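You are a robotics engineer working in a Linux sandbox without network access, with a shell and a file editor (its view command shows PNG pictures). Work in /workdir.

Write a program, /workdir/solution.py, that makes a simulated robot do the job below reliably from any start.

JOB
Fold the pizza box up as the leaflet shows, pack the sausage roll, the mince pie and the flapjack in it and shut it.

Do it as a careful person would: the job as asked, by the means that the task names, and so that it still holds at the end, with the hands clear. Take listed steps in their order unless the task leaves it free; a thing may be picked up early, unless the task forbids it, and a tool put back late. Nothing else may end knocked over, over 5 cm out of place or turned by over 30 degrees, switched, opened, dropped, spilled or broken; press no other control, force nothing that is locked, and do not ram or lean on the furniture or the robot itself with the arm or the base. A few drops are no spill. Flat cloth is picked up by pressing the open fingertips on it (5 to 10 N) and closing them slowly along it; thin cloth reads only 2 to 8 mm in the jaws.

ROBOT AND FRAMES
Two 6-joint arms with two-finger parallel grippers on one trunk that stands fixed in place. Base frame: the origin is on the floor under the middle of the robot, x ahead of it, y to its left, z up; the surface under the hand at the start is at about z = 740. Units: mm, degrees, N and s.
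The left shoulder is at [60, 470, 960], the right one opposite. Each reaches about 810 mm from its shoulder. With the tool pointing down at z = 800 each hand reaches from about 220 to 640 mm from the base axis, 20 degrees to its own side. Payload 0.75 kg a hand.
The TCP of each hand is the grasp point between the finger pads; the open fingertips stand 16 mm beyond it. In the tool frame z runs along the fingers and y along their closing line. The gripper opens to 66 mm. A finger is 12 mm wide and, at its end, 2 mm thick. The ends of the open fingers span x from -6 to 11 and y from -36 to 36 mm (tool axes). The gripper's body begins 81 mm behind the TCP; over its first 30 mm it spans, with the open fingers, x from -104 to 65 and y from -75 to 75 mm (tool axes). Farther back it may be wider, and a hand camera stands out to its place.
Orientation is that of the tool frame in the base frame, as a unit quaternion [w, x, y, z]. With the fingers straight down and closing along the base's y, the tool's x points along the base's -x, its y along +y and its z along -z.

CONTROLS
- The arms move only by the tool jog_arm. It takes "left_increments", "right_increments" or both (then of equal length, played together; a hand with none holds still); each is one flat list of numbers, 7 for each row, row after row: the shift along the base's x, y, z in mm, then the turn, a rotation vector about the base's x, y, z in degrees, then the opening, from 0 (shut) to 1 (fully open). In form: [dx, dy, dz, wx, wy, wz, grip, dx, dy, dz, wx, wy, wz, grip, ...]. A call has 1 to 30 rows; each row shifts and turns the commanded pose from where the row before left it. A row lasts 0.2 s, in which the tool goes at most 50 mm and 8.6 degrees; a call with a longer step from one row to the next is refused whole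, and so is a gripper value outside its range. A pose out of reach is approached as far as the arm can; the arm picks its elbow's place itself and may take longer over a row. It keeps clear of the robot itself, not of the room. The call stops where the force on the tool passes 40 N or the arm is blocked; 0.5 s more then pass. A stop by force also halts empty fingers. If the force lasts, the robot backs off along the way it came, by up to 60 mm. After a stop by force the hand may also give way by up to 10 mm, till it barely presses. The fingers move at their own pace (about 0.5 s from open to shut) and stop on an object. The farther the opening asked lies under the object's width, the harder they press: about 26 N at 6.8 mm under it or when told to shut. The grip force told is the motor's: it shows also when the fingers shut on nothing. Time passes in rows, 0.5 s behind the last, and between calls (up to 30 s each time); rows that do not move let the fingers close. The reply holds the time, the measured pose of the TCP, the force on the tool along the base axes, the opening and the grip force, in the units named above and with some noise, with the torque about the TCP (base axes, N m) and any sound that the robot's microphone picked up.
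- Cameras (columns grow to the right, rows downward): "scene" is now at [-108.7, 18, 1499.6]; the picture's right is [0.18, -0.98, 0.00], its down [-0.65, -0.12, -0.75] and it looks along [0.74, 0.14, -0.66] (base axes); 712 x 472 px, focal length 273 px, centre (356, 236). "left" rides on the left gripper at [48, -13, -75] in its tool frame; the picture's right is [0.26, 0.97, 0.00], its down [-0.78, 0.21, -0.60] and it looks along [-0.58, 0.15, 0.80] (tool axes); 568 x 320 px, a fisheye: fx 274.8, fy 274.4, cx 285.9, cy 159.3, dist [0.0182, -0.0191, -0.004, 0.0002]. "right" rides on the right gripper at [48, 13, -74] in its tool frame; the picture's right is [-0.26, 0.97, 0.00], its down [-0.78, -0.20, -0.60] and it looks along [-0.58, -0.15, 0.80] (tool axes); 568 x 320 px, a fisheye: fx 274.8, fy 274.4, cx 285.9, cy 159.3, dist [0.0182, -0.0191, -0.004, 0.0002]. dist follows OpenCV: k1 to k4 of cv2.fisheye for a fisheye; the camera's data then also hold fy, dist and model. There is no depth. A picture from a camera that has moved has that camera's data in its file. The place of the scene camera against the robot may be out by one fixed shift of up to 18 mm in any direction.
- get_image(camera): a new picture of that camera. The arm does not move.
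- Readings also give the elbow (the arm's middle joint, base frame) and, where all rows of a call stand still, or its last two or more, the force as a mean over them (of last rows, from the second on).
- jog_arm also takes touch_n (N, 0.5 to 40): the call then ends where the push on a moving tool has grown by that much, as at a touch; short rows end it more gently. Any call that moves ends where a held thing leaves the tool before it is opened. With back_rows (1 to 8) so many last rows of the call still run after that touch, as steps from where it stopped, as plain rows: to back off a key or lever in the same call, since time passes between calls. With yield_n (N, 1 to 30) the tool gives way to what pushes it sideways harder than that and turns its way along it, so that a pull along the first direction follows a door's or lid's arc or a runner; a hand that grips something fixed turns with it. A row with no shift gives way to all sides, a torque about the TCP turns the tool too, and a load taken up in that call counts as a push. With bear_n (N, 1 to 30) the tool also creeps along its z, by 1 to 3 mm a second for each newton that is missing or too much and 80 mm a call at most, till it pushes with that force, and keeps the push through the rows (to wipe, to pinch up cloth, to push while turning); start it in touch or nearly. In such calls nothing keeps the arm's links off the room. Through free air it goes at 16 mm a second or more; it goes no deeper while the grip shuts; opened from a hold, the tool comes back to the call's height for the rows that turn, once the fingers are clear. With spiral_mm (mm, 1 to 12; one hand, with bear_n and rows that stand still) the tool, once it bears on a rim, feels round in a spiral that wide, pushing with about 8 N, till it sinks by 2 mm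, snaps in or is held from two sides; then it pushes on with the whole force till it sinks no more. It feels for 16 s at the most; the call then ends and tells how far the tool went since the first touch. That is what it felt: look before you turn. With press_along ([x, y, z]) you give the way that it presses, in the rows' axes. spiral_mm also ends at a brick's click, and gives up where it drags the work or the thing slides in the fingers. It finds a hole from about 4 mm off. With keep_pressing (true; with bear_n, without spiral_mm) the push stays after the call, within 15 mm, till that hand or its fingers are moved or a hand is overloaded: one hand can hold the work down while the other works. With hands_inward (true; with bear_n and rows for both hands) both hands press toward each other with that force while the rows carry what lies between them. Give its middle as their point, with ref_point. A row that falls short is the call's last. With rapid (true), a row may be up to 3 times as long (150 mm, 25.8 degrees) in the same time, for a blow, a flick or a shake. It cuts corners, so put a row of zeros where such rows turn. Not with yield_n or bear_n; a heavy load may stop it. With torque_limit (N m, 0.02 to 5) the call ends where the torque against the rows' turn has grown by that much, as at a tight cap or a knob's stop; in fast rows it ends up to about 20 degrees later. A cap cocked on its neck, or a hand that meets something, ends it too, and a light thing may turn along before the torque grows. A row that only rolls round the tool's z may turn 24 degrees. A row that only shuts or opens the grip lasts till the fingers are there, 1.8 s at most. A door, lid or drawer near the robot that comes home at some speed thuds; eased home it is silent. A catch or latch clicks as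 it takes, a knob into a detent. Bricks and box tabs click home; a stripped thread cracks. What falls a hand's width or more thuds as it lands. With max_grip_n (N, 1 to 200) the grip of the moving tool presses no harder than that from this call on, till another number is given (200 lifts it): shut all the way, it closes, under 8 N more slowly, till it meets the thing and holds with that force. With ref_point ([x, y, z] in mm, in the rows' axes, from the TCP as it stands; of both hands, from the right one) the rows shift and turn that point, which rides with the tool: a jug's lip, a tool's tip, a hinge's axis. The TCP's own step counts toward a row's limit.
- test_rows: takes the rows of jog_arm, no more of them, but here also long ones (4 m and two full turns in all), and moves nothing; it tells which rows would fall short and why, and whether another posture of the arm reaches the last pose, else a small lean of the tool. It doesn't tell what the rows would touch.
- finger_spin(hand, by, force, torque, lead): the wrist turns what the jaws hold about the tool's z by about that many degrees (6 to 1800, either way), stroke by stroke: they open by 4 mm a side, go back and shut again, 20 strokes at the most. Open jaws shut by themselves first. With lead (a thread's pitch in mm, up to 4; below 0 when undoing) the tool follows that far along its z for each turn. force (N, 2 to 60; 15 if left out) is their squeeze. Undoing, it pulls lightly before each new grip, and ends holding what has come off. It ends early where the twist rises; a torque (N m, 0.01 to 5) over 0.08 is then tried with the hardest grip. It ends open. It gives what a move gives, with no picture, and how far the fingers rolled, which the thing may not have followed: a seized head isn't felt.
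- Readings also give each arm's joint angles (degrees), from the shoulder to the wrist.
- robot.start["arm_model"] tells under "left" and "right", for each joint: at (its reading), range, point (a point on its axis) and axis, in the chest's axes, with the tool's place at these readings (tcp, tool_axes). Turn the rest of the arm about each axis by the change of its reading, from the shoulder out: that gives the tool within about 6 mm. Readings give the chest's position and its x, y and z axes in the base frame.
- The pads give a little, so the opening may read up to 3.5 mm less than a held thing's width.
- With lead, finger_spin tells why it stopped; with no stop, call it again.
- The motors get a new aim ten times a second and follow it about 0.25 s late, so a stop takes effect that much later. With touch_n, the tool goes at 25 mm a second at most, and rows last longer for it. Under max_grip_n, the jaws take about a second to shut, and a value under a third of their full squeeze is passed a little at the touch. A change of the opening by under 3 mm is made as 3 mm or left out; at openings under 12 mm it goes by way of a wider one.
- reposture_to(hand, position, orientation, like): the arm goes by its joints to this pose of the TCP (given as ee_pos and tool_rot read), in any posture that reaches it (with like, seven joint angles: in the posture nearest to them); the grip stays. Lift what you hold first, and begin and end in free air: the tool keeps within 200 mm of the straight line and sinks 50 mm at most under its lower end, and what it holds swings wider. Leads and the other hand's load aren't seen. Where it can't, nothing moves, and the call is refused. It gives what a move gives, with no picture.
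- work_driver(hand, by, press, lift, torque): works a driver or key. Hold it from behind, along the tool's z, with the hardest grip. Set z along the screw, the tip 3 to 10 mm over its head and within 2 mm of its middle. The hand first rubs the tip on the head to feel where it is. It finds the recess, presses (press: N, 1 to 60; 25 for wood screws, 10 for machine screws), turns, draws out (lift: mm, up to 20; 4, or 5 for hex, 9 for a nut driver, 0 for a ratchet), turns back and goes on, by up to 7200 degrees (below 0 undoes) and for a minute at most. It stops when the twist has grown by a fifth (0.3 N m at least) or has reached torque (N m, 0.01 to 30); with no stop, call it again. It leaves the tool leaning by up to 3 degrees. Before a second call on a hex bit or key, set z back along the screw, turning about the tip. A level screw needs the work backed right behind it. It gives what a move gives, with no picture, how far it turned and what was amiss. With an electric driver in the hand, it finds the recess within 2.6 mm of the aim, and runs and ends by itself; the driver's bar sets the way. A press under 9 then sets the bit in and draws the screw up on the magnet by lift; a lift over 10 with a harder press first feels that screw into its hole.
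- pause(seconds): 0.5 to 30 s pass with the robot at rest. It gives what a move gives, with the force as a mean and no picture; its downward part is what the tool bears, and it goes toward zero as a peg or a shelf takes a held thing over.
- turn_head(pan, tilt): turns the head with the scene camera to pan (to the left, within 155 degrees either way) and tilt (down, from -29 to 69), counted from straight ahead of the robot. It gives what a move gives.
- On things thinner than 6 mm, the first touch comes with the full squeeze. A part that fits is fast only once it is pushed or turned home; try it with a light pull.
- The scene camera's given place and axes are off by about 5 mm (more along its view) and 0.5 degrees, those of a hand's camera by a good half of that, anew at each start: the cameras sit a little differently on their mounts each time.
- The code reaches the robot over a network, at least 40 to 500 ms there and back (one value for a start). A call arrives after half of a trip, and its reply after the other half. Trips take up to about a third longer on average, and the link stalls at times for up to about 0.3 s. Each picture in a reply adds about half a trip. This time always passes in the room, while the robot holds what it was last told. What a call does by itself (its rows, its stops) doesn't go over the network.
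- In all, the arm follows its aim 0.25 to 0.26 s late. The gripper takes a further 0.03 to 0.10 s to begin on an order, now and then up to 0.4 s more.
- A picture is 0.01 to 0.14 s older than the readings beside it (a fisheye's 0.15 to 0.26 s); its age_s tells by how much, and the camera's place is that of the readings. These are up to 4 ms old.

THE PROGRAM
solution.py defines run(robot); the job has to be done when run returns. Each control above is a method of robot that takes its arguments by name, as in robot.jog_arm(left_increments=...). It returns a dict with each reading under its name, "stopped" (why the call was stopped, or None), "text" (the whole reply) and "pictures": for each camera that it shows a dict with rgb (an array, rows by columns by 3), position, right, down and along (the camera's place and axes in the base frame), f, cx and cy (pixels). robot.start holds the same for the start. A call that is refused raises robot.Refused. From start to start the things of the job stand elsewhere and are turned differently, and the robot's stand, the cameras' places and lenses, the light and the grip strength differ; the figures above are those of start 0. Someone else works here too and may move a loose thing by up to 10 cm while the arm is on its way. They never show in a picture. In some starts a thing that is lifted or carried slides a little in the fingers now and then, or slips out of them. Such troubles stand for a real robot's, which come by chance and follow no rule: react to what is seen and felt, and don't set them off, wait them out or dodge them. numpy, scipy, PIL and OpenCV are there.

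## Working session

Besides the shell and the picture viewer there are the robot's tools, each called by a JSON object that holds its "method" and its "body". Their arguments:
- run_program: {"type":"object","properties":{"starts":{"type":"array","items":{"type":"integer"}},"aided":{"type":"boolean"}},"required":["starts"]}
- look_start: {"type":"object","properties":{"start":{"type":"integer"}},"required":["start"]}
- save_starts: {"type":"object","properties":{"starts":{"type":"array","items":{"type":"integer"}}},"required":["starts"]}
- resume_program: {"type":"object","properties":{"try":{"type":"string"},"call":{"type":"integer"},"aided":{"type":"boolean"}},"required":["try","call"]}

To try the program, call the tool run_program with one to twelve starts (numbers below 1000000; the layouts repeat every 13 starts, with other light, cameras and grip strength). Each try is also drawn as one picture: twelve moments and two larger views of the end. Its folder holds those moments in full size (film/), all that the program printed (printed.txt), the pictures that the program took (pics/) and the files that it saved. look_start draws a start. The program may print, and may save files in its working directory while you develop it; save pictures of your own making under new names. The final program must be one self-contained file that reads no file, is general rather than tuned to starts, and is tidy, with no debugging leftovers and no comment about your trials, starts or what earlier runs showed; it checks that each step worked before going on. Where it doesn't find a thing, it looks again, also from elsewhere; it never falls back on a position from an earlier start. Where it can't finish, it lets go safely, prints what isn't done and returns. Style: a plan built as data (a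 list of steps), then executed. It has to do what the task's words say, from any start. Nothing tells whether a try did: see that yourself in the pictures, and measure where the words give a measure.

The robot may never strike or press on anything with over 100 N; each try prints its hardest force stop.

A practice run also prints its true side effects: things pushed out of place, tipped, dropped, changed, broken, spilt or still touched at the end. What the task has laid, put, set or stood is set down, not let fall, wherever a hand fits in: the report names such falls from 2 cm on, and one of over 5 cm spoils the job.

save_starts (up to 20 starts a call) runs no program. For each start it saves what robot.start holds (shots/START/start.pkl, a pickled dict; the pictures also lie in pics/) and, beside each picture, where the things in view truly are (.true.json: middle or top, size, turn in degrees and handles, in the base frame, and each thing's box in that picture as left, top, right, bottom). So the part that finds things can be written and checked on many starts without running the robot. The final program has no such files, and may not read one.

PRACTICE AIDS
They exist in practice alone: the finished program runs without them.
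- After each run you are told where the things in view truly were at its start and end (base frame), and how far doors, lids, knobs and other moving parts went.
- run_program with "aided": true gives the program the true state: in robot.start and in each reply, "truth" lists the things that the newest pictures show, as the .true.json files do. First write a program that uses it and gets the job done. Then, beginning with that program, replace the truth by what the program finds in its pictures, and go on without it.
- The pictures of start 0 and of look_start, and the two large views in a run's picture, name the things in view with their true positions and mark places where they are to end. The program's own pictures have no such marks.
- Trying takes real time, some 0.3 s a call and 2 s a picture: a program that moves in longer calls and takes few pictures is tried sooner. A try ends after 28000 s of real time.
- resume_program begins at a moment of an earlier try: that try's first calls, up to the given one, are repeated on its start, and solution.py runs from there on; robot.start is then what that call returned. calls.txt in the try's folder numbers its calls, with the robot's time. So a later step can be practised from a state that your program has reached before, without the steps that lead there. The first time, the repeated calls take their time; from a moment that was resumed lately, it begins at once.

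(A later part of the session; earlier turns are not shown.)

```bash
cd /workdir; cat dev/prim.py | head -c 29000
```

```text
def drag(b,h,u,v,R,d):
    b.land(h,(u,v,6),R,20,12);d=vec(*d,0)
    b.go(**{h:[P(F=unit(d)*6-12*Z,n=2),P(vec(u,v,6)+d,n=6),P(F=(0,0,-12),n=2),P(F=O,n=2),P(vec(u,v,80)+d)]});b.refresh()
def share(b,h,out):
    F=vec(*b.last[h+'_force']);T=vec(*b.last[h+'_ft_torque'])-np.cross(.016*b.arm[h].true()[1][:,2],F)
    return -T@np.cross(b.B@out,Z)/(.033*max(F[2],10))
def low(R): return 6*abs(R[2,0])
def crack(b,h,edge,out,R0,N=16,top=35):
    "edge: point on the flap's edge; out: outward direction; R: level tool with the closing line along out"
    ax=np.cross(out,Z);r=-4.5;mid=vec(*edge)-out*28+Z*(2.5+low(R0))
    b.land(h,mid,rot(ax,r)@R0,66,12);b.go(**{h:P(F=(0,0,-22),n=2)});sh=[share(b,h,out)]
    while sh[-1]<.6 and r<3:
        r+=.7;b.go(**{h:P(R=rot(ax,r)@R0)});sh.append(share(b,h,out))
    R=rot(ax,r)@R0;print('level',r,np.round(sh,1))
    b.go(**{h:[P(mid-out*3,w=40,F=(0,0,-24)),P(n=4)]},max_grip_n=N,tag='pinch')
    w=b.last[h+'_width'];piv=mid-out*33
    b.go(**{h:[P(piv+rot(ax,a)@out*w/2,rot(ax,a)@R) for a in range(5,top+1,5)]},tag='roll')
    b.go(**{h:[P(w=66,F=(0,0,-8),n=2),P(F=O,n=2),P(mid+out*10+60*Z,R)]},max_grip_n=200);print(b.angles());b.refresh()
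def side(b,s,holds=1):
    h='right';v=-45;out=s*X;name='left side' if s>0 else 'right side'
    for _ in range(3):
        if b.now(name)<8: crack(b,h,(s*126.4,v,0),out,tool(90,10 if s<0 else 25))
    b.land('left',(-s*20,55,6),tool(-80,40),20,20)
    nrm=lambda a:-out*cs(a)[1]+Z*cs(a)[0];R=tool(90,15 if s<0 else 30,18*s)
    def arc(a,r,f=0): return P(at(out*(81.4+r*cs(a)[0])+vec(0,v,1.5+r*cs(a)[1])-2*nrm(a),R,out),R,66,f*nrm(a))
    T=lambda r,z:at(out*(81.4+r)+vec(0,v,z+low(R)),R,out)
    print('dz',b.land(h,T(54,0),R,66,5))
    b.go(right=[P(F=O),P(T(54,4),n=2),P(T(44,4),n=2),P(T(31,5),n=2)],tag='under')
    A=np.arange(17,151,7);f=lambda a:min(1,(a-10)/35)*8
    b.go(right=[arc(a,30,f(a)) for a in A],left=[P(F=(s*f(a)*cs(a)[1]*.8,0,-20)) for a in A],tag='crease')
    for _ in range(holds): b.call('pause',seconds=30);print(b.angles())
    A=np.arange(140,50,-10);g=lambda a:max(0,7-(150-a)/9)
    b.go(right=[arc(a,30,g(a)) for a in A]+[arc(55,40),arc(75,110)],left=[P(F=(s*g(a)*cs(a)[1]*.8,0,-20)) for a in A]+[P(F=O,n=2),P((0,120,110))]);print('   back',b.angles());b.refresh()
def home(b):
    b.sync('right',(-20,-200,180),tool(80,10));b.sync('left',(0,200,180),tool(-80,30))
def check(b,h,tip,R):
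    "print the joint solution for a box-frame pose"
    Rw=b.B@R;q=ik(h,b.c+b.B@vec(*tip)-16*Rw[:,2],Rw);return q
def sweep(b,h,p,out,R,L,hold_h,hold_tip,hold_R,top=150,holds=1,r=None,F=8,start=17,tag='crease'):
    "p: point of the hinge; L: width of the flap"
    p=vec(*p);r=r or L-15
    b.land(hold_h,hold_tip,hold_R,20,20)
    nrm=lambda a:-out*cs(a)[1]+Z*cs(a)[0]
    def arc(a,r,f=0): return P(at(p+r*(out*cs(a)[0]+Z*cs(a)[1])+1.5*Z-2*nrm(a),R,out),R,66,f*nrm(a))
    T=lambda r,z:at(p+out*r+Z*(z+low(R)),R,out)
    b.land(h,T(L+9,0),R,66,5)
    b.go(**{h:[P(F=O),P(T(L+9,4),n=2),P(T(L-1,4),n=2),P(T(r+1,5),n=2)]},tag='under')
    A=np.arange(start,top+1,7);f=lambda a:min(1,(a-10)/35)*F
    b.go(**{h:[arc(a,r,f(a)) for a in A],hold_h:[P(F=out*f(a)*cs(a)[1]*.8-20*Z) for a in A]},tag=tag)
    for _ in range(holds): b.call('pause',seconds=30)
    print(b.angles())
    A=np.arange(top-10,50,-10);g=lambda a:max(0,(F-1)*(1-(top-a)/63))
    b.go(**{h:[arc(a,r,g(a)) for a in A]+[arc(55,L-5),arc(75,110)],hold_h:[P(F=out*g(a)*cs(a)[1]*.8-20*Z) for a in A]+[P(F=O,n=2),P(vec(*hold_tip)+100*Z-hold_R[:,2]*30)]});print('   back',b.angles());b.refresh()
def tilt(b,hg,tip,R,hp,ptip,Rp,p,out,top=45,F=3):
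    tip=vec(*tip);p=vec(*p)+1.5*Z;k=np.cross(out,Z)
    b.go(**{hg:[P(tip+70*Z,R,44,O),P(tip,n=3)]})
    if hp: b.land(hp,ptip,Rp,4,22)
    b.go(**{hg:[P(w=0),P(n=3)]},tag='grip')
    wp=lambda a,f:P(p+rot(k,-a)@(tip-p),rot(k,-a)@R,0,rot(k,-a)@Z*f)
    b.go(**{hg:[wp(a,F*min(1,a/15)) for a in range(5,top+1,5)]},tag='tilt')
    b.go(**{hg:[wp(a,0) for a in range(top-5,-1,-5)]+[P(w=44),P(n=2),P(tip+80*Z)]})
    if hp: b.go(**{hp:[P(F=O,n=2),P(vec(*ptip)+100*Z-Rp[:,2]*30)]})
    print('   back',b.angles());b.refresh()
def other(h): return 'left' if h=='right' else 'right'
def hold(b,h,u,v,F=20):
    R=tool(-80,40) if h=='left' else tool(80,35)
    b.land(h,(u,v,6),R,20,F);b.held=(h,vec(u,v,6),R)
def unhold(b):
    h,tip,R=b.held;b.go(**{h:[P(F=O,n=2),P(tip+100*Z-R[:,2]*40)]})
def ear(b,s,e,holds=1,N=20):
    "s: side (+1 far), e: end (+1 front)"
    h='left' if e>0 else 'right';R=tool(-90*e,19);inn=-s*X;out=e*Y;p0=vec(s*82.5,e*83.2,0)
    def W(p,q,z=20,f=O,w=66): return P(at(p0+inn*p+out*q+z*Z,R,inn,w),R,w,f)
    b.go(**{h:[W(-28,28,75),W(-28,28)]},tag='beside')
    b.go(**{h:[W(0,28,f=inn*2),W(18,24,f=inn*1.5-out)]},step=12,tag='60')
    b.go(**{h:[W(30,10,f=-out*2),W(32,-10,f=-out*2),W(33,-27,f=-out-inn)]},step=12,tag='140')
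    b.go(**{h:[P(w=0,F=O),P(n=4)]},max_grip_n=N,tag='pinch')
    for _ in range(holds): b.call('pause',seconds=30)
    b.go(**{h:[P(w=66),P(n=2),W(33,-27,85)]},max_grip_n=200,tag='off')
def ear(b,s,e,holds=1,N=20):
    "s: side (+1 far), e: end (+1 front)"
    h='left' if e>0 else 'right';R=tool(-90*e,22);R1=tool(-90*e,22,-15*s*e);inn=-s*X;out=e*Y;p0=vec(s*82.5,e*83.2,0);r=42 if e>0 else 38
    def W(p,q,z=14,f=O,w=66): return P(at(p0+inn*p+out*q+z*Z,R,inn,w),R,w,f)
    def V(p,q,z=10,f=O,w=40): return P(at(p0+inn*p+out*q+z*Z,R1,-inn,w),R1,w,f)
    def arc(a,f):
        c,sn=cs(a);k=2+5*abs(sn);return V(r*sn-k*c,r*c+k*sn,f=(inn*c-out*sn)*f)
    b.go(**{h:[V(-24,r,75),V(-24,r)]},tag='beside')
    b.go(**{h:[arc(a,2) for a in range(-10,61,10)]},step=12,tag='60')
    b.go(**{h:[arc(a,2) for a in range(70,126,11)]},step=12,tag='125')
    b.go(**{h:[arc(a,0) for a in (100,80,60)]+[V(30,55),V(30,55,65),W(34,58,65),W(34,58)]},tag='again')
    b.go(**{h:[W(34,25,f=-out),W(34,0,f=-out*2),W(34,-24,f=-out-inn)]},step=12,tag='140')
    b.go(**{h:[P(w=0,F=O),P(n=4)]},max_grip_n=N,tag='pinch')
    for _ in range(holds): b.call('pause',seconds=30)
    b.go(**{h:[P(w=66),P(n=2),W(34,-14),W(34,10,85)]},max_grip_n=200,tag='off')
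def ear(b,s,e,holds=1,top=122):
    "s: side (+1 far), e: end (+1 front)"
    h='left' if e>0 else 'right';R1=tool(-90*e,25 if s<0 else 32,-12*s*e);inn=-s*X;out=e*Y;p0=vec(s*82.5,e*83.2,0);r=42 if e>0 else 38
    def V(p,q,z=10,f=O,w=40): return P(at(p0+inn*p+out*q+z*Z,R1,-inn,w),R1,w,f)
    def arc(a,f):
        c,sn=cs(a);k=2+5*abs(sn);return V(r*sn-k*c,r*c+k*sn,f=(inn*c-out*sn)*f)
    b.go(**{h:[V(-24,r+10,62),V(-24,r)]+[arc(a,2) for a in list(range(-10,111,10))+[top]]},step=20,tag='ear')
    for _ in range(holds): b.call('pause',seconds=30)
    b.go(**{h:[arc(a,0) for a in (100,80,60)]+[V(30,55),V(30,55,62),V(-25,-15,62),V(-25,-15,30),V(-8,-15,30),V(2,-15,30,inn*1.5),P(n=2)]},step=20,tag='tap')
    b.go(**{h:[V(-20,-15,30),V(-20,5,70)]},tag='off')
def front1(b):
    tilt(b,'right',(-82,-45,20),tool(90,30),'left',(0,84,5),tool(-70,30),(0,86.6,0),Y,40)
    h='left';R=tool(0,10,-18);p=vec(0,86.6,0);out=Y;r=80;L=95
    hold(b,'right',0,-30)
    nrm=lambda a:-out*cs(a)[1]+Z*cs(a)[0]
    def arc(a,r,f=0): return P(at(p+r*(out*cs(a)[0]+Z*cs(a)[1])+1.5*Z-2*nrm(a),R,out),R,66,f*nrm(a))
    b.go(left=[P(arc(0,L+15).tip+70*Z,R,66),arc(4,L+15),arc(6,r+4)],tag='under')
    b.go(left=[arc(a,r,min(3,a/15)) for a in range(10,96,5)],tag='up')
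    b.go(left=[arc(a,r) for a in (80,65,50,40)]+[arc(40,L+15),arc(60,L+40)],tag='off')
def front2(b):
    def A(v,z,roll,w,f=O):
        R=tool(0,10,roll);return P(at((0,v,z),R,-Y,w),R,w,f)
    def E(a,f=0): c,s=cs(a);return A(86.6+95*c+5,1.5+95*s-15,-25,50,vec(0,-s,c)*f)
    def C(c,roll,w,f=7):
        co,si=cs(c);hc,hs=cs(c/2);return A(86.6-6.6*hs-28*si+2.5*co,46.6+6.6*hc+28*co+2.5*si,roll,w,-f*vec(0,co,si))
    b.go(left=[A(185,110,-25,50),A(175,50,-25,50)]+[E(a,2.5) for a in range(45,91,5)],tag='90')
    b.go(left=[C(c,-25,50,min(7,3+c/8)) for c in range(0,46,9)],tag='c45')
    b.go(left=[C(c,-25,46) for c in range(54,91,9)],tag='c90');b.pic('right')
    b.go(left=[C(100,-20,44),C(110,-12,42),C(120,-5,38),C(130,0,34,4)],tag='c130')
    b.go(left=[P((0,83.3,22),tool(0,10),0,O,n=4),P(n=3)],tag='pinch');b.pic('right')
    b.go(left=[P(w=44),P(n=2),P((0,90,110))],tag='off')
def front2(b,fw,c0):
    def G(fw,c,roll,w,f=O,r=28,back=0):
        d=lambda a:vec(0,*cs(a));H=vec(0,86.6,1.5)+45.1*d(fw)+6.6*d(fw+c*.6);n=d(fw+c-90)
        tip=H+r*d(fw+c)+2.5*n if fw+c>=96 else H+43*d(fw+c)+vec(0,5,-15)
        R=tool(0,10,roll);return P(at(tip+back*n,R,-Y,w),R,w,-f*n if np.isscalar(f) else f)
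    s=G(fw,c0,-25,50,back=20)
    b.go(left=[P(s.tip+50*Z,s.R,50),s]+[G(a,c0,-25,50,2.5) for a in np.linspace(fw,90,9)],tag='90')
    b.go(left=[G(90,c,-25,50-c/22,min(7,3+c/8)) for c in np.arange(c0,95,9)],tag='c90')
    b.go(left=[G(90,100,-20,44,7),G(90,110,-12,42,7),G(90,120,-5,38,7),G(90,130,0,36,(0,0,-8))],tag='c130')
    b.go(left=[P((0,76,18),tool(0,10),30,(0,0,-8),n=3),P((0,78,14),w=26,F=(0,0,-5),n=3)],tag='low')
    b.go(left=[P((0,80,12),tool(0,10),0,O,n=4),P(n=3)],tag='pinch')
    b.go(left=P(n=10),tag='wait')
    for r in (-5,-10,-15,0,8,0): b.go(left=[P(R=tool(0,10,r),n=3)],tag='roll%d'%r)
    b.pic('right')
    b.go(left=[P(w=44,F=O),P(n=2),P((0,85,110))],tag='off')
def hold(b,h,u,v,F=20,lean=None,w=20):
    R=tool(-80,lean or 40) if h=='left' else tool(80,lean or 35)
    b.land(h,(u,v,6),R,w,F);b.held=(h,vec(u,v,6),R)
def dd(a): c,s=cs(a);return vec(0,-c,s)
def nn(a): c,s=cs(a);return vec(0,s,c)
BACK=vec(0,-86.6,1.5)
def frame(z,y): return np.c_[np.cross(y,z),y,z]
def raise_lid(b,holds=1):
    R=tool(0,10,25);out=-Y
    def arc(a,r,f=0): return P(at(BACK+r*dd(a)-2*nn(a),R,out),R,66,f*nn(a))
    a0=b.now('back wall')
    if a0<7: raise SystemExit('lid not up')
    b.go(right=[P(arc(0,265).tip+90*Z,R,66),arc(a0-6,265),arc(a0-5,236)],tag='under')
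    b.go(right=[arc(a,222,1) for a in range(15,96,5)],tag='up')
    for _ in range(holds): b.call('pause',seconds=30)
    b.go(right=[arc(a,222) for a in (85,75,65,55,45,35)]+[arc(35,275),arc(50,290)],tag='off')
def wing_pose(s,bw,psi,phi,g=15,along=120,r=22):
    H=BACK+45.1*dd(bw);e=s*X*cs(phi)[0]+nn(psi)*cs(phi)[1];m=-s*X*cs(phi)[1]+nn(psi)*cs(phi)[0]
    z=-cs(g)[0]*dd(psi)-cs(g)[1]*e;R=frame(z,m)
    if R[:,0]@e>0: R=frame(z,-m)
    return H+along*dd(psi)+s*77*X+r*e,R
def wing(b,s,top=110,holds=0):
    bw=b.now('back wall');psi=bw+b.now('lid');W=lambda phi,w,back=0:(lambda p,R:P(p-back*R[:,2],R,w,O))(*wing_pose(s,bw,psi,phi))
    b.go(right=[W(60,66,80),W(40,66,60),W(40,66)],tag='at');b.go(right=[P(w=0),P(n=2)],tag='grip')
    b.go(right=[W(a,0) for a in range(50,top+1,10)],tag='turn')
    for _ in range(holds): b.call('pause',seconds=30)
    b.go(right=[W(a,0) for a in (top-15,top-30,60)]+[P(w=40),P(n=2),W(60,40,70)],tag='off')
def flap_pose(bw,psi,phi,lean=20,r=14):
    return BACK+45.1*dd(bw)+162.3*dd(psi)+r*dd(psi+phi),tool(0,lean,90-psi-phi)
def flap(b,top=110,holds=0):
    bw=b.now('back wall');psi=bw+b.now('lid');W=lambda phi,w,back=0,low=0:(lambda p,R:P(p-back*R[:,2],R,w,O))(*flap_pose(bw-low,psi-low,phi))
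    b.go(right=[W(0,66,60),W(0,66)],tag='at');b.go(right=[P(w=0),P(n=2)],tag='grip')
    b.go(right=[W(a,0,0,a/8) for a in range(10,top+1,10)],tag='turn')
    for _ in range(holds): b.call('pause',seconds=30)
    b.go(right=[W(a,0) for a in (top-25,60)]+[P(w=40),P(n=2),W(60,40,70)],tag='off')
FRONT=vec(0,83.3,14);RF=tool(0,10)
def grip_front(b):
    b.go(left=[P(FRONT+70*Z,RF,40,O),P(FRONT),P(w=0),P(n=2),P(F=(0,0,-10),n=2)],tag='front')
def free_front(b): b.go(left=[P(F=O),P(w=40),P(n=2),P(FRONT+90*Z)])
def raise_lid(b,holds=1):
    R=tool(0,10,25);out=-Y;p=vec(0,88,0)
    def arc(a,r,f=0): return P(at(BACK+r*dd(a)-2*nn(a),R,out),R,66,f*nn(a))
    Q=lambda a:P(p+rot(X,-a)@(FRONT-p),rot(X,-a)@RF,0,(0,0,-3),n=3)
    b.go(left=Q(12),right=[P(arc(0,280).tip+100*Z,R,66)],tag='tipped')
    b.go(right=[arc(7,275),arc(8,238)],tag='under')
    b.go(left=[Q(0),P(F=(0,0,-10))],right=[arc(8,232,0),P(n=3)],tag='lowered')
    b.go(right=[arc(a,222,1) for a in range(15,96,5)],tag='up')
    for _ in range(holds): b.call('pause',seconds=30)
    b.go(right=[arc(a,222) for a in (85,75,65,55,45,35)]+[arc(35,275),arc(50,290)],tag='off')
def ear(b,s,e,holds=1,top=130,F=3):
    "s: side (+1 far), e: end (+1 front)"
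    h='left' if e>0 else 'right';R1=tool(-90*e,25 if s<0 else 32,-12*s*e);inn=-s*X;out=e*Y;p0=vec(s*82.5,e*83.2,0);r=42 if e>0 else 38
    def V(p,q,z=10,f=O,w=40): return P(at(p0+inn*p+out*q+z*Z,R1,-inn,w),R1,w,f)
    def arc(a,f):
        c,sn=cs(a);k=2+5*abs(sn);return V(r*sn-k*c,r*c+k*sn,f=(inn*c-out*sn)*f)
    b.go(**{h:[V(-24,r+10,62),V(-24,r)]+[arc(a,2) for a in range(-10,111,10)]+[arc(top,F)]},step=20,tag='ear')
    for _ in range(holds): b.call('pause',seconds=30);print('    ',b.angles())
    b.go(**{h:[arc(a,0) for a in (110,100,90,80,70)]+[V(35,45),V(35,55,62)]},step=20,tag='off')
    if e>0: b.go(**{h:[V(-25,-25,62),V(-25,-25,30),V(-8,-25,30),V(2,-25,30,inn*1.5),P(n=2),V(-15,-25,30),V(-15,-25,70)]},step=20,tag='tap')
def ear(b,s,e,holds=1,top=130,F=3):
    "s: side (+1 far), e: end (+1 front)"
    h='left' if e>0 else 'right';R1=tool(-90*e,25 if s<0 else 32,-12*s*e);inn=-s*X;out=e*Y;p0=vec(s*82.5,e*83.2,0);r=42 if e>0 else 38
    def V(p,q,z=10,f=O,w=40,n=1): return P(at(p0+inn*p+out*q+z*Z,R1,-inn,w),R1,w,f,n)
    def arc(a,f):
        c,sn=cs(a);k=2+5*abs(sn);return V(r*sn-k*c,r*c+k*sn,f=(inn*c-out*sn)*f)
    b.go(**{h:[V(-28,r+10,66),P(n=2),V(-28,r,n=3)]},tag='beside')
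    b.go(**{h:[arc(a,2) for a in range(-10,111,10)]+[arc(top,F)]},step=20,tag='ear')
    for _ in range(holds): b.call('pause',seconds=30);print('    ',b.angles())
    b.go(**{h:[arc(a,0) for a in (110,100,90,80,70)]+[V(35,45),V(35,55,62)]},step=20,tag='off')
    if e>0: b.go(**{h:[V(-25,-25,62),V(-25,-25,30),V(-8,-25,30),V(2,-25,30,inn*1.5),P(n=2),V(-15,-25,30),V(-15,-25,70)]},step=20,tag='tap')
def carry(b,to):
    "move the tray by its front wall, held in the left hand"
    d=b.B.T@(vec(*to,740)-b.c)
    b.go(left=[P(F=O),P(FRONT+d,b.B.T@RF,n=6),P(n=2)],tag='carried');b.refresh();b.go(left=P(FRONT,RF,F=(0,0,-10),n=3))
LID=vec(0,-86.6,46.6)
def lid_axes(e): c,s=cs(e);return vec(0,c,s),vec(0,-s,c)
def wing_hold(s,e,w,kappa,F=O,u=45,L=115,rho=38,lift=0):
    d,o=lid_axes(e);y=s*X*cs(rho)[0]-o*cs(rho)[1];z=(-o*cs(rho)[0]-s*X*cs(rho)[1])*cs(kappa)[0]-d*cs(kappa)[1]
    R=frame(z,y)
    if R[:,0]@d*s>0: R=frame(z,-y)
    return P(LID+L*d+(1.5+lift)*o+s*u*X+y*w/2,R,w,F)
def carry(b,to,th=0):
    "move the tray by its front wall, held in the left hand"
    d=b.B.T@(vec(*to,740)-b.c);t=th-b.th
    b.go(left=[P(F=O)]+[P(d*k+rot(Z,t*k)@FRONT,rot(Z,t*k)@RF) for k in np.arange(1,11)/10]+[P(n=2)],tag='carried');b.refresh();b.go(left=P(FRONT,RF,F=(0,0,-10),n=3))
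def raise_lid(b):
    p=vec(0,88,0);T=lambda a,x:p+rot(X,-a)@(x-p)
    Q=lambda a,n=3:P(T(a,FRONT),rot(X,-a)@RF,0,(0,0,-3),n=n)
    def G(psi,phi,w,back=0,up=0,pull=0):
        t,R=flap_pose(psi,psi,phi,10,16);return P(t-back*R[:,2]+up*Z,R,w,pull*dd(psi))
    b.go(left=Q(10),right=G(0,35,66,60,70),tag='tipped')
    b.go(right=[G(0,35,66,60,15),P(n=2),G(0,35,66,0,40),P(n=2)],tag='at')
    b.go(right=[P(w=0),P(n=2)],tag='grip')
    b.go(left=Q(0,6),right=P(G(0,35,0,0,5).tip,n=6),tag='lowered')
    R=tool(-90,30)
    b.go(left=[P(F=O,w=40),P(n=2),P(FRONT+80*Z),P((0,-110,90),R,66),P(n=2),P((0,-150,10),n=4)],tag='behind')
    b.go(left=[P((0,-74,9),F=(0,4,0),n=8),P((0,-74,6),F=(0,4,-20),n=4)],right=[P(F=(0,-4,0),n=8),P(F=O,n=4)],tag='pulled')
    b.go(right=[G(a,np.interp(a,(0,30,90),(35,15,0)),0,pull=min(3,a/5)) for a in range(4,69,4)],tag='68')
    b.go(left=[P(F=O,n=3),P(vec(0,-74,6)-70*R[:,2],n=5)],right=G(68,5,0,pull=-2),tag='out')
    hold_in(b,0,12,20,32)
    b.go(right=[G(a,0,0,pull=3) for a in range(72,97,4)],tag='96')
    b.go(right=[G(a,5,0) for a in range(88,47,-8)]+[P(w=66),P(n=2),G(48,5,66,70)],tag='off')
def wing(b,s,top=115,holds=0):
    bw=b.now('back wall');psi=bw+b.now('lid');W=lambda phi,w,back=0:(lambda p,R:P(p-back*R[:,2],R,w,O))(*wing_pose(s,bw,psi,phi,22))
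    b.go(right=[W(60,66,90),W(40,66,60),P(n=2),W(40,66)],tag='at');b.go(right=[P(w=0),P(n=2)],tag='grip')
    b.go(right=[W(a,0) for a in np.linspace(50,top,8)],tag='turn')
    for _ in range(holds): b.call('pause',seconds=30)
    b.go(right=[W(a,0) for a in (top-15,top-30,60)]+[P(w=40),P(n=2),W(60,40,80)],tag='off')
def close_lid(b):
    K=lambda e:np.interp(e,(25,60,90,135),(15,22,35,60))
    push=lambda e,f:-lid_axes(e)[1]*f
    e0=180-lid_state(b)[1]
    H=lambda e,F=O,lift=0:wing_hold(1,e,66,K(e),F,lift=lift)
    s=H(e0,lift=50);b.go(right=[P(s.tip+120*Z,s.R,66),s,P(n=2)],tag='behind')
    b.go(right=[H(e,push(e,2)-Z*np.interp(e,(68,100),(1.5,0))) for e in np.arange(e0,67,-6)],tag='68')
    free_front(b)
    N=lambda e,w,F=O,lift=0:wing_hold(-1,e,w,K(e)+15,F,lift=lift)
    s=N(68,66,lift=30);b.go(left=[P((-60,90,220)),P(s.tip+40*Z-30*X,s.R,66),s,P(n=2),N(68,66)],tag='beside')
    Fw=lambda s,e,f:push(e,1.2)-Z*.5-s*X*f
    both=lambda e,w,f:(N(e,w,Fw(-1,e,f)),wing_hold(1,e,w,K(e),Fw(1,e,f)))
    def run(seq,tag): l,r=zip(*[both(*x) for x in seq]);b.go(left=list(l),right=list(r),tag=tag)
    run([(62,w,(66-w)/28*5) for w in np.linspace(64,38,7)]+[(62,38,5)]*2,'squeeze');b.pic('scene')
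    run([(e,38,5) for e in range(59,40,-3)],'41')
    run([(e,38,5) for e in range(38,25,-3)],'26')
    run([(26,w,(66-w)/28*5) for w in np.linspace(40,66,5)],'open');b.pic('scene')
    b.go(left=N(26,66,lift=60),right=wing_hold(1,26,66,K(26),lift=60),tag='free')
    b.call('pause',seconds=3);print(b.angles())
def hold_in(b,u,v,F=22,lean=12):
    R=tool(-90,lean);b.go(left=P((u,v,90),R,44,O));dz=b.land('left',(u,v,5),R,44,F);b.held=('left',vec(u,v,5),R);print('hold dz %.1f'%dz)
def unhold(b):
    h,tip,R=b.held;b.go(**{h:[P(F=O,n=2),P(tip+70*Z-R[:,2]*30)]})
def raise_lid(b):
    R=tool(0,10,25);out=-Y;p=vec(0,88,0)
    def arc(a,r,f=0): return P(at(BACK+r*dd(a)-2*nn(a),R,out),R,66,f*nn(a))
    Q=lambda a:P(p+rot(X,-a)@(FRONT-p),rot(X,-a)@RF,0,(0,0,-3),n=3)
    b.go(left=Q(12),right=[P(arc(0,280).tip+100*Z,R,66)],tag='tipped')
    b.go(right=[arc(7,275),arc(8,222)],tag='under')
    b.go(left=[Q(0),P(F=(0,0,-15))],right=[arc(8,218,0),P(n=3)],tag='lowered')
    b.go(right=[arc(a,np.interp(a,(15,95),(218,222)),1) for a in range(15,96,5)],tag='up')
    b.go(right=[arc(a,222) for a in (85,75,65,55,45,35)]+[arc(35,285),arc(40,300)],tag='off')
def wall_up(b,holds=1):
    bw,l=33,12
    def T(bw,l,L,f=0,back=0):
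        psi=bw+l;return P(BACK+45.1*dd(bw)+L*dd(psi)-(3+back)*nn(psi),tool(0,10,np.clip(133-psi,42,85)),0,f*nn(psi))
    b.go(right=[P(T(bw,l,230,0,60).tip,tool(0,10,60),0),T(bw,l,200,0,35),T(bw,l,115,0,25)],tag='behind')
    b.go(right=[T(45,20,105,1),T(55,32,95,1.5)],tag='mid')
    b.go(right=[T(65,30,60,2.5),T(78,25,25,4),T(88,15,0,6),P((0,-89,38),F=(0,9,0),n=3)],left=[P(F=(0,-1,-15),n=2),P(F=(0,-4,-15),n=4)],step=15,tag='wall')
    for _ in range(holds): b.call('pause',seconds=30)
    b.go(right=[T(85,15,10,3),T(72,15,50,1),T(60,15,95),T(47,12,115,0,25),T(47,12,200,0,35),P(T(47,12,240,0,50).tip,tool(0,10,50))],left=P(F=(0,0,-12),n=4),tag='off')

def lid_state(b):
    "back wall and lid angles from where the flap or the wings are"
    t=b.truth;n=t['pizza box']['t'];f=lambda k:t.get('pizza box '+k,{}).get('t')==n
    if f('back wall') and f('lid'): return b.now('back wall'),b.now('lid')
    for k in ('lid','back wall'):
        if not f(k): print('   stale',k)
    return b.now('back wall'),b.now('lid')
def lid_state(b):
    "back wall angle and lid direction from whatever the truth lists"
    for cam in ('right','scene','left'):
        r=b.call('get_image',camera=cam);t={x['name'][10:]:x for x in r['truth']};L=lambda p:b.B.T@(vec(*p)-b.c)
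        bw=t['back wall']['now'] if 'back wall' in t else None
        if bw is None and 'lid' in t: p=L(t['lid']['pivot'])-BACK;bw=np.degrees(np.arctan2(p[2],-p[1]))
        if 'lid' in t and bw is not None: return bw,bw+t['lid']['now']
        if 'lid flap' in t:
            p=L(t['lid flap']['pivot'])-BACK;r=np.hypot(p[1],p[2]);a=np.degrees(np.arctan2(p[2],-p[1]))
            if bw is None: bw=b.now('back wall')
            p=p-45.1*dd(bw);return bw,np.degrees(np.arctan2(p[2],-p[1]))
    print('   stale lid');return b.now('back wall'),b.now('back wall')+b.now('lid')
def wing(b,s,top=115,holds=0):
    bw,psi=lid_state(b);W=lambda phi,w,back=0:(lambda p,R:P(p-back*R[:,2],R,w,O))(*wing_pose(s,bw,psi,phi,22))
    b.go(right=[W(60,66,90),W(40,66,60),P(n=2),W(40,66)]);b.go(right=[P(w=0),P(n=2)],tag='grip %.0f %.0f'%(bw,psi))
    b.go(right=[W(a,0) for a in np.linspace(50,top,8)],tag='turn')
    for _ in range(holds): b.call('pause',seconds=30)
    b.go(right=[W(a,0) for a in (top-15,top-30,60)]+[P(w=40),P(n=2),W(60,40,80)],tag='off')
def flap(b,top=110,holds=0):
    bw,psi=lid_state(b);W=lambda phi,w,back=0,low=0:(lambda p,R:P(p-back*R[:,2],R,w,O))(*flap_pose(bw-low,psi-low,phi))
    b.go(right=[W(0,66,60),W(0,66)]);b.go(right=[P(w=0),P(n=2)],tag='grip %.0f %.0f'%(bw,psi))
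    b.go(right=[W(a,0,0,a/8*(psi-30)/15) for a in range(10,top+1,10)],tag='turn')
    for _ in range(holds): b.call('pause',seconds=30)
    b.go(right=[W(top-25,0,0,psi-40),W(60,0,0,5)]+[P(w=40),P(n=2),W(60,40,70)],tag='off')
def lid_state(b):
    "back wall angle and lid direction from whatever the truth lists"
    l=b.now('lid') if 'pizza box lid' in b.truth else 2
    for cam in ('right','scene','left'):
        r=b.call('get_image',camera=cam);t={x['name'][10:]:x for x in r['truth']};L=lambda p:b.B.T@(vec(*p)-b.c)-BACK
        if 'lid' in t:
            p=L(t['lid']['pivot']);l=t['lid']['now'];q=L(t['lid']['centre']);a=np.degrees(np.arctan2(q[2],-q[1]))-l*.64;return a,a+l
        if 'lid flap' in t:
            p=L(t['lid flap']['pivot']);a=np.degrees(np.arctan2(p[2],-p[1]))-l*.78;return a,a+l
    print('   no lid');return 40,52
def restart(b,left=(0,100,150),RL=tool(0,10),right=(0,-330,260),RR=tool(0,10)):
    b.go(left=[P(w=44),P(n=2),P(b.tip('left')[0]+90*Z)]);b.refresh();b.sync('left',left,RL);b.sync('right',right,RR);b.refresh()
def wing_pose(s,bw,psi,phi,g=15,along=120,r=22,flip=False):
    H=BACK+45.1*dd(bw);e=s*X*cs(phi)[0]+nn(psi)*cs(phi)[1];m=-s*X*cs(phi)[1]+nn(psi)*cs(phi)[0]
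    z=-cs(g)[0]*dd(psi)-cs(g)[1]*e;R=frame(z,m)
    if (R[:,0]@e>0)!=flip: R=frame(z,-m)
    return H+along*dd(psi)+s*77*X+r*e,R
def wing_hold(s,e,w,kappa,F=O,u=45,L=120,rho=32,lift=0,bw=82):
    d,o=lid_axes(e);y=s*X*cs(rho)[0]-o*cs(rho)[1];z=(-o*cs(rho)[0]-s*X*cs(rho)[1])*cs(kappa)[0]-d*cs(kappa)[1]
    R=frame(z,y)
    if R[:,0]@d*s>0: R=frame(z,-y)
    return P(BACK+45.1*dd(bw)+L*d+(1.5+lift)*o+s*u*X+y*w/2,R,w,F)
def jp(b,h,wp,start=None):
    "waypoints of a straight line in joint space"
    a=b.arm[h];W=lambda t,R:(b.c+b.B@vec(*t)-16*(b.B@R)[:,2],b.B@R)
    q0=ik(h,*W(*(b.aim(h) if start is None else (start.tip,start.R))));q1=ik(h,*W(wp.tip,wp.R));n=int(np.abs(q1-q0).max()/5)+1;out=[]
    for k in np.arange(1,n+1)/n:
        p,R=fk(h,q0+(q1-q0)*k);out.append(P(b.B.T@(p+16*R[:,2]-b.c),b.B.T@R,wp.w,O))
    return out
def wing(b,s,top=115,holds=0):
    bw,psi=lid_state(b);W=lambda phi,w,back=0:(lambda p,R:P(p-back*R[:,2],R,w,O))(*wing_pose(s,bw,psi,phi,12,flip=True))
    b.go(right=jp(b,'right',W(60,66,120))+[W(40,66,70),P(n=2),W(40,66)]);b.go(right=[P(w=0),P(n=2)],tag='grip %.0f %.0f'%(bw,psi))
    b.go(right=[W(a,0) for a in np.linspace(50,top,8)],tag='turn')
    b.go(right=[W(a,0) for a in (top-15,top-30,60)]+[P(w=40),P(n=2),W(60,40,120)],tag='off')
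def flap(b,top=115):
    bw,psi=lid_state(b);W=lambda phi,w,back=0,low=0:(lambda p,R:P(p-back*R[:,2],R,w,O))(*flap_pose(bw-low,psi-low,phi,5))
    b.go(right=jp(b,'right',W(0,66,90))+[P(n=2),W(0,66)]);b.go(right=[P(w=0),P(n=2)],tag='grip %.0f %.0f'%(bw,psi))
    b.go(right=[W(a,0,0,a/top*(psi-30)) for a in np.linspace(10,top,12)],tag='turn')
    b.go(right=[W(top-25,0,0,psi-32),W(60,0,0,3)]+[P(w=40),P(n=2),W(60,40,70)],tag='off')
def flap_hold(e,w,F=O,L=133,rho=45,lift=0,bw=88):
    d,o=lid_axes(e);y=d*cs(rho)[0]-o*cs(rho)[1]
    return P(BACK+45.1*dd(bw)+L*d+(1.5+lift)*o+y*w/2,tool(0,-5,e-rho),w,F)
def close_lid(b):
    push=lambda e,f:-lid_axes(e)[1]*f
    bw0,psi=lid_state(b);e0=180-psi;BW=lambda e:np.interp(e,(25,55,e0),(86,80,bw0))
    def H(e,w=66,F=O,lift=0): return wing_hold(1,e,w,e-np.interp(e,(70,150),(40,68)),F,rho=np.interp(e,(70,130),(32,0)),lift=lift,bw=BW(e),L=122)
    def N(e,w,F=O,lift=0): return wing_hold(-1,e,w,e-8,F,lift=lift,bw=BW(e),L=122)
    s=H(e0,lift=35);t=P(s.tip+110*dd(psi),s.R,66)
    b.go(right=jp(b,'right',t)+[s,P(n=2)],tag='behind')
    b.go(right=[H(e,66,push(e,1.5)-Z*np.interp(e,(68,100),(1.5,0))) for e in np.linspace(e0,68,12)],tag='68');print(lid_state(b))
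    b.go(left=[P(F=O),P(w=40),P(n=2),P(FRONT+50*Z),P(FRONT+vec(-30,50,150))]);b.refresh()
    s=N(68,66,lift=15);t=P(s.tip+40*Z-30*X,s.R,66);b.go(left=jp(b,'left',t)+[s,P(n=2),N(68,66)],tag='beside')
    Fw=lambda s,e,f:push(e,1)-Z*.5-s*X*f
    def run(seq,tag): b.go(left=[N(e,w,Fw(-1,e,f)) for e,w,f in seq],right=[H(e,w,Fw(1,e,f)) for e,w,f in seq],tag=tag)
    run([(62,66,0)]+[(62,w,(66-w)/30*6) for w in np.linspace(64,36,7)]+[(62,36,6)]*2,'squeeze');b.pic('scene');print(lid_state(b))
    run([(e,36,6) for e in range(59,40,-3)],'41');print(lid_state(b))
    run([(e,36,6) for e in range(38,22,-3)],'23')
    run([(23,w,(66-w)/30*6) for w in np.linspace(40,66,5)],'open');b.pic('scene');print(lid_state(b))
    print('MARK',b.n)
    b.go(left=N(23,66,lift=70));b.refresh()
    t=flap_hold(23,66,lift=60);b.go(left=jp(b,'left',t)+[P(n=2),flap_hold(23,66,n=3) if 0 else flap_hold(23,66),flap_hold(21,66,push(21,1.5))],tag='front')
    R=tool(0,10,35);t=P((0,-125,110),R,0,O)
    b.go(right=[H(23,66,lift=50),P(H(23,66,lift=50).tip+vec(0,-70,20))]);b.go(right=jp(b,'right',t)+[P((0,-115,35)),P(n=2),P((0,-91,35),n=3)],tag='back')
    K=np.linspace(0,1,8)[1:]
    b.go(left=[flap_hold(21,66-35*k,push(21,1.5)-7*k*lid_axes(21)[0]) for k in K]+[P(n=2)],right=[P(F=(0,7*k,0)) for k in K],tag='flap')
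    b.go(left=[flap_hold(e,31,push(e,3)-7*lid_axes(e)[0]) for e in (18,15,12,9,8,8)],tag='in');b.pic('scene')
    b.go(left=[flap_hold(8,31,push(8,4)-7*(1-k)*lid_axes(8)[0],rho=45-45*k) for k in K],right=[P(F=(0,7*(1-k),0)) for k in K],tag='level')
    b.go(left=[flap_hold(e,31,push(e,f),rho=0) for e,f in ((5,5),(2,7),(0,10),(0,12),(0,12))],tag='home')
    b.go(left=[P(F=O,n=2),flap_hold(0,31,rho=0,lift=90)],right=P((0,-150,90)),tag='free')
    for _ in range(2): b.call('pause',seconds=5);print(b.angles(),lid_state(b))
def world(b,tip,R,w=None,n=1): return P(b.B.T@(vec(*tip)-b.c),b.B.T@R,w,O,n=n)
def pack(b,name,width,spot,lean=20):
    b.call('get_image',camera='scene');t=b.truth[name];c=vec(*t['centre'][:2],753)
    d=c-SHOULDER['left'];a0=np.degrees(np.arctan2(d[1],d[0]));hd=a0+(t['yaw']-a0+90)%180-90 if width<50 else t['yaw']+180*round((a0-t['yaw'])/180)
    R=tool(hd,lean);RB=tool(-90,lean)
    b.go(left=jp(b,'left',world(b,c+90*Z,R,66))+[P(n=2),world(b,c+25*Z,R),P(n=2),world(b,c,R,n=2)],tag='over '+name)
    b.go(left=[P(w=0),P(n=6)],max_grip_n=4,tag='grip');w=b.last['left_width']
    b.go(left=[world(b,c+90*Z,R,n=4)]);b.go(left=jp(b,'left',P((*spot,100),RB,0))+[P(n=2),P((*spot,25),n=4),P(n=2),P((*spot,8),n=3),P(n=2)],tag='down')
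    b.go(left=[P(w=min(66,w+9)),P(n=3),P((*spot,100),n=4)],tag='off')
    b.go(left=P(w=66),max_grip_n=200)
def lid_stroke(b,a0=None,holds=1):
    R=tool(0,10,25);out=-Y
    def arc(a,r,f=0): return P(at(BACK+r*dd(a)-2*nn(a),R,out),R,66,f*nn(a))
    def pin(bw,l,f=1): return P(at(BACK+45.1*dd(bw)+177*dd(bw+l)-2*nn(bw+l),R,out),R,66,f*nn(bw+l))
    b.go(right=[arc(a0,330),arc(a0-8,270),P(n=2),arc(a0-6,222)],tag='under')
    b.go(right=[arc(a,np.interp(a,(15,95),(218,222)),1) for a in range(a0,96,5)],tag='up');print(lid_state(b))
    b.go(right=[pin(86,20),pin(88,26),pin(88,32)],tag='over');print(lid_state(b))
    for _ in range(holds): b.call('pause',seconds=30)
    print(lid_state(b))
    b.go(right=[pin(88*k+40*(1-k),32*k+12*(1-k),0) for k in np.linspace(.9,0,8)]+[arc(45,285),arc(50,300)],tag='off');print(lid_state(b))
    b.call('pause',seconds=10);print(lid_state(b))
def flap(b,top=115):
    bw,psi=lid_state(b);W=lambda phi,w,back=0,low=0:(lambda p,R:P(p-back*R[:,2],R,w,O))(*flap_pose(bw-low*.6,psi-low,phi,5))
    b.go(right=jp(b,'right',W(0,66,90))+[P(n=2),W(0,66)]);b.go(right=[P(w=0),P(n=2)],tag='grip %.0f %.0f'%(bw,psi))
    b.go(right=[W(a,0,0,a/top*(psi-35)) for a in np.linspace(10,top,12)],tag='turn')
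    b.go(right=[W(top-25,0,0,psi-40),W(60,0,0,-5)]+[P(w=40),P(n=2),W(60,40,70)],tag='off')
def pack(b,name,width,spot,lean=20):
    b.call('get_image',camera='scene');t=b.truth[name];c=vec(*t['centre'][:2],753)
    d=c-SHOULDER['left'];a0=np.degrees(np.arctan2(d[1],d[0]));hd=a0+(t['yaw']-a0+90)%180-90
    R=tool(hd,lean);RB=tool(-90,lean);c=c+rot(Z,hd)@X*(7+lean/6)
    b.go(left=jp(b,'left',world(b,c+90*Z,R,66))+[P(n=2)]);b.pic('left',name[:4]+'90');b.go(left=[world(b,c+25*Z,R),P(n=2),world(b
```

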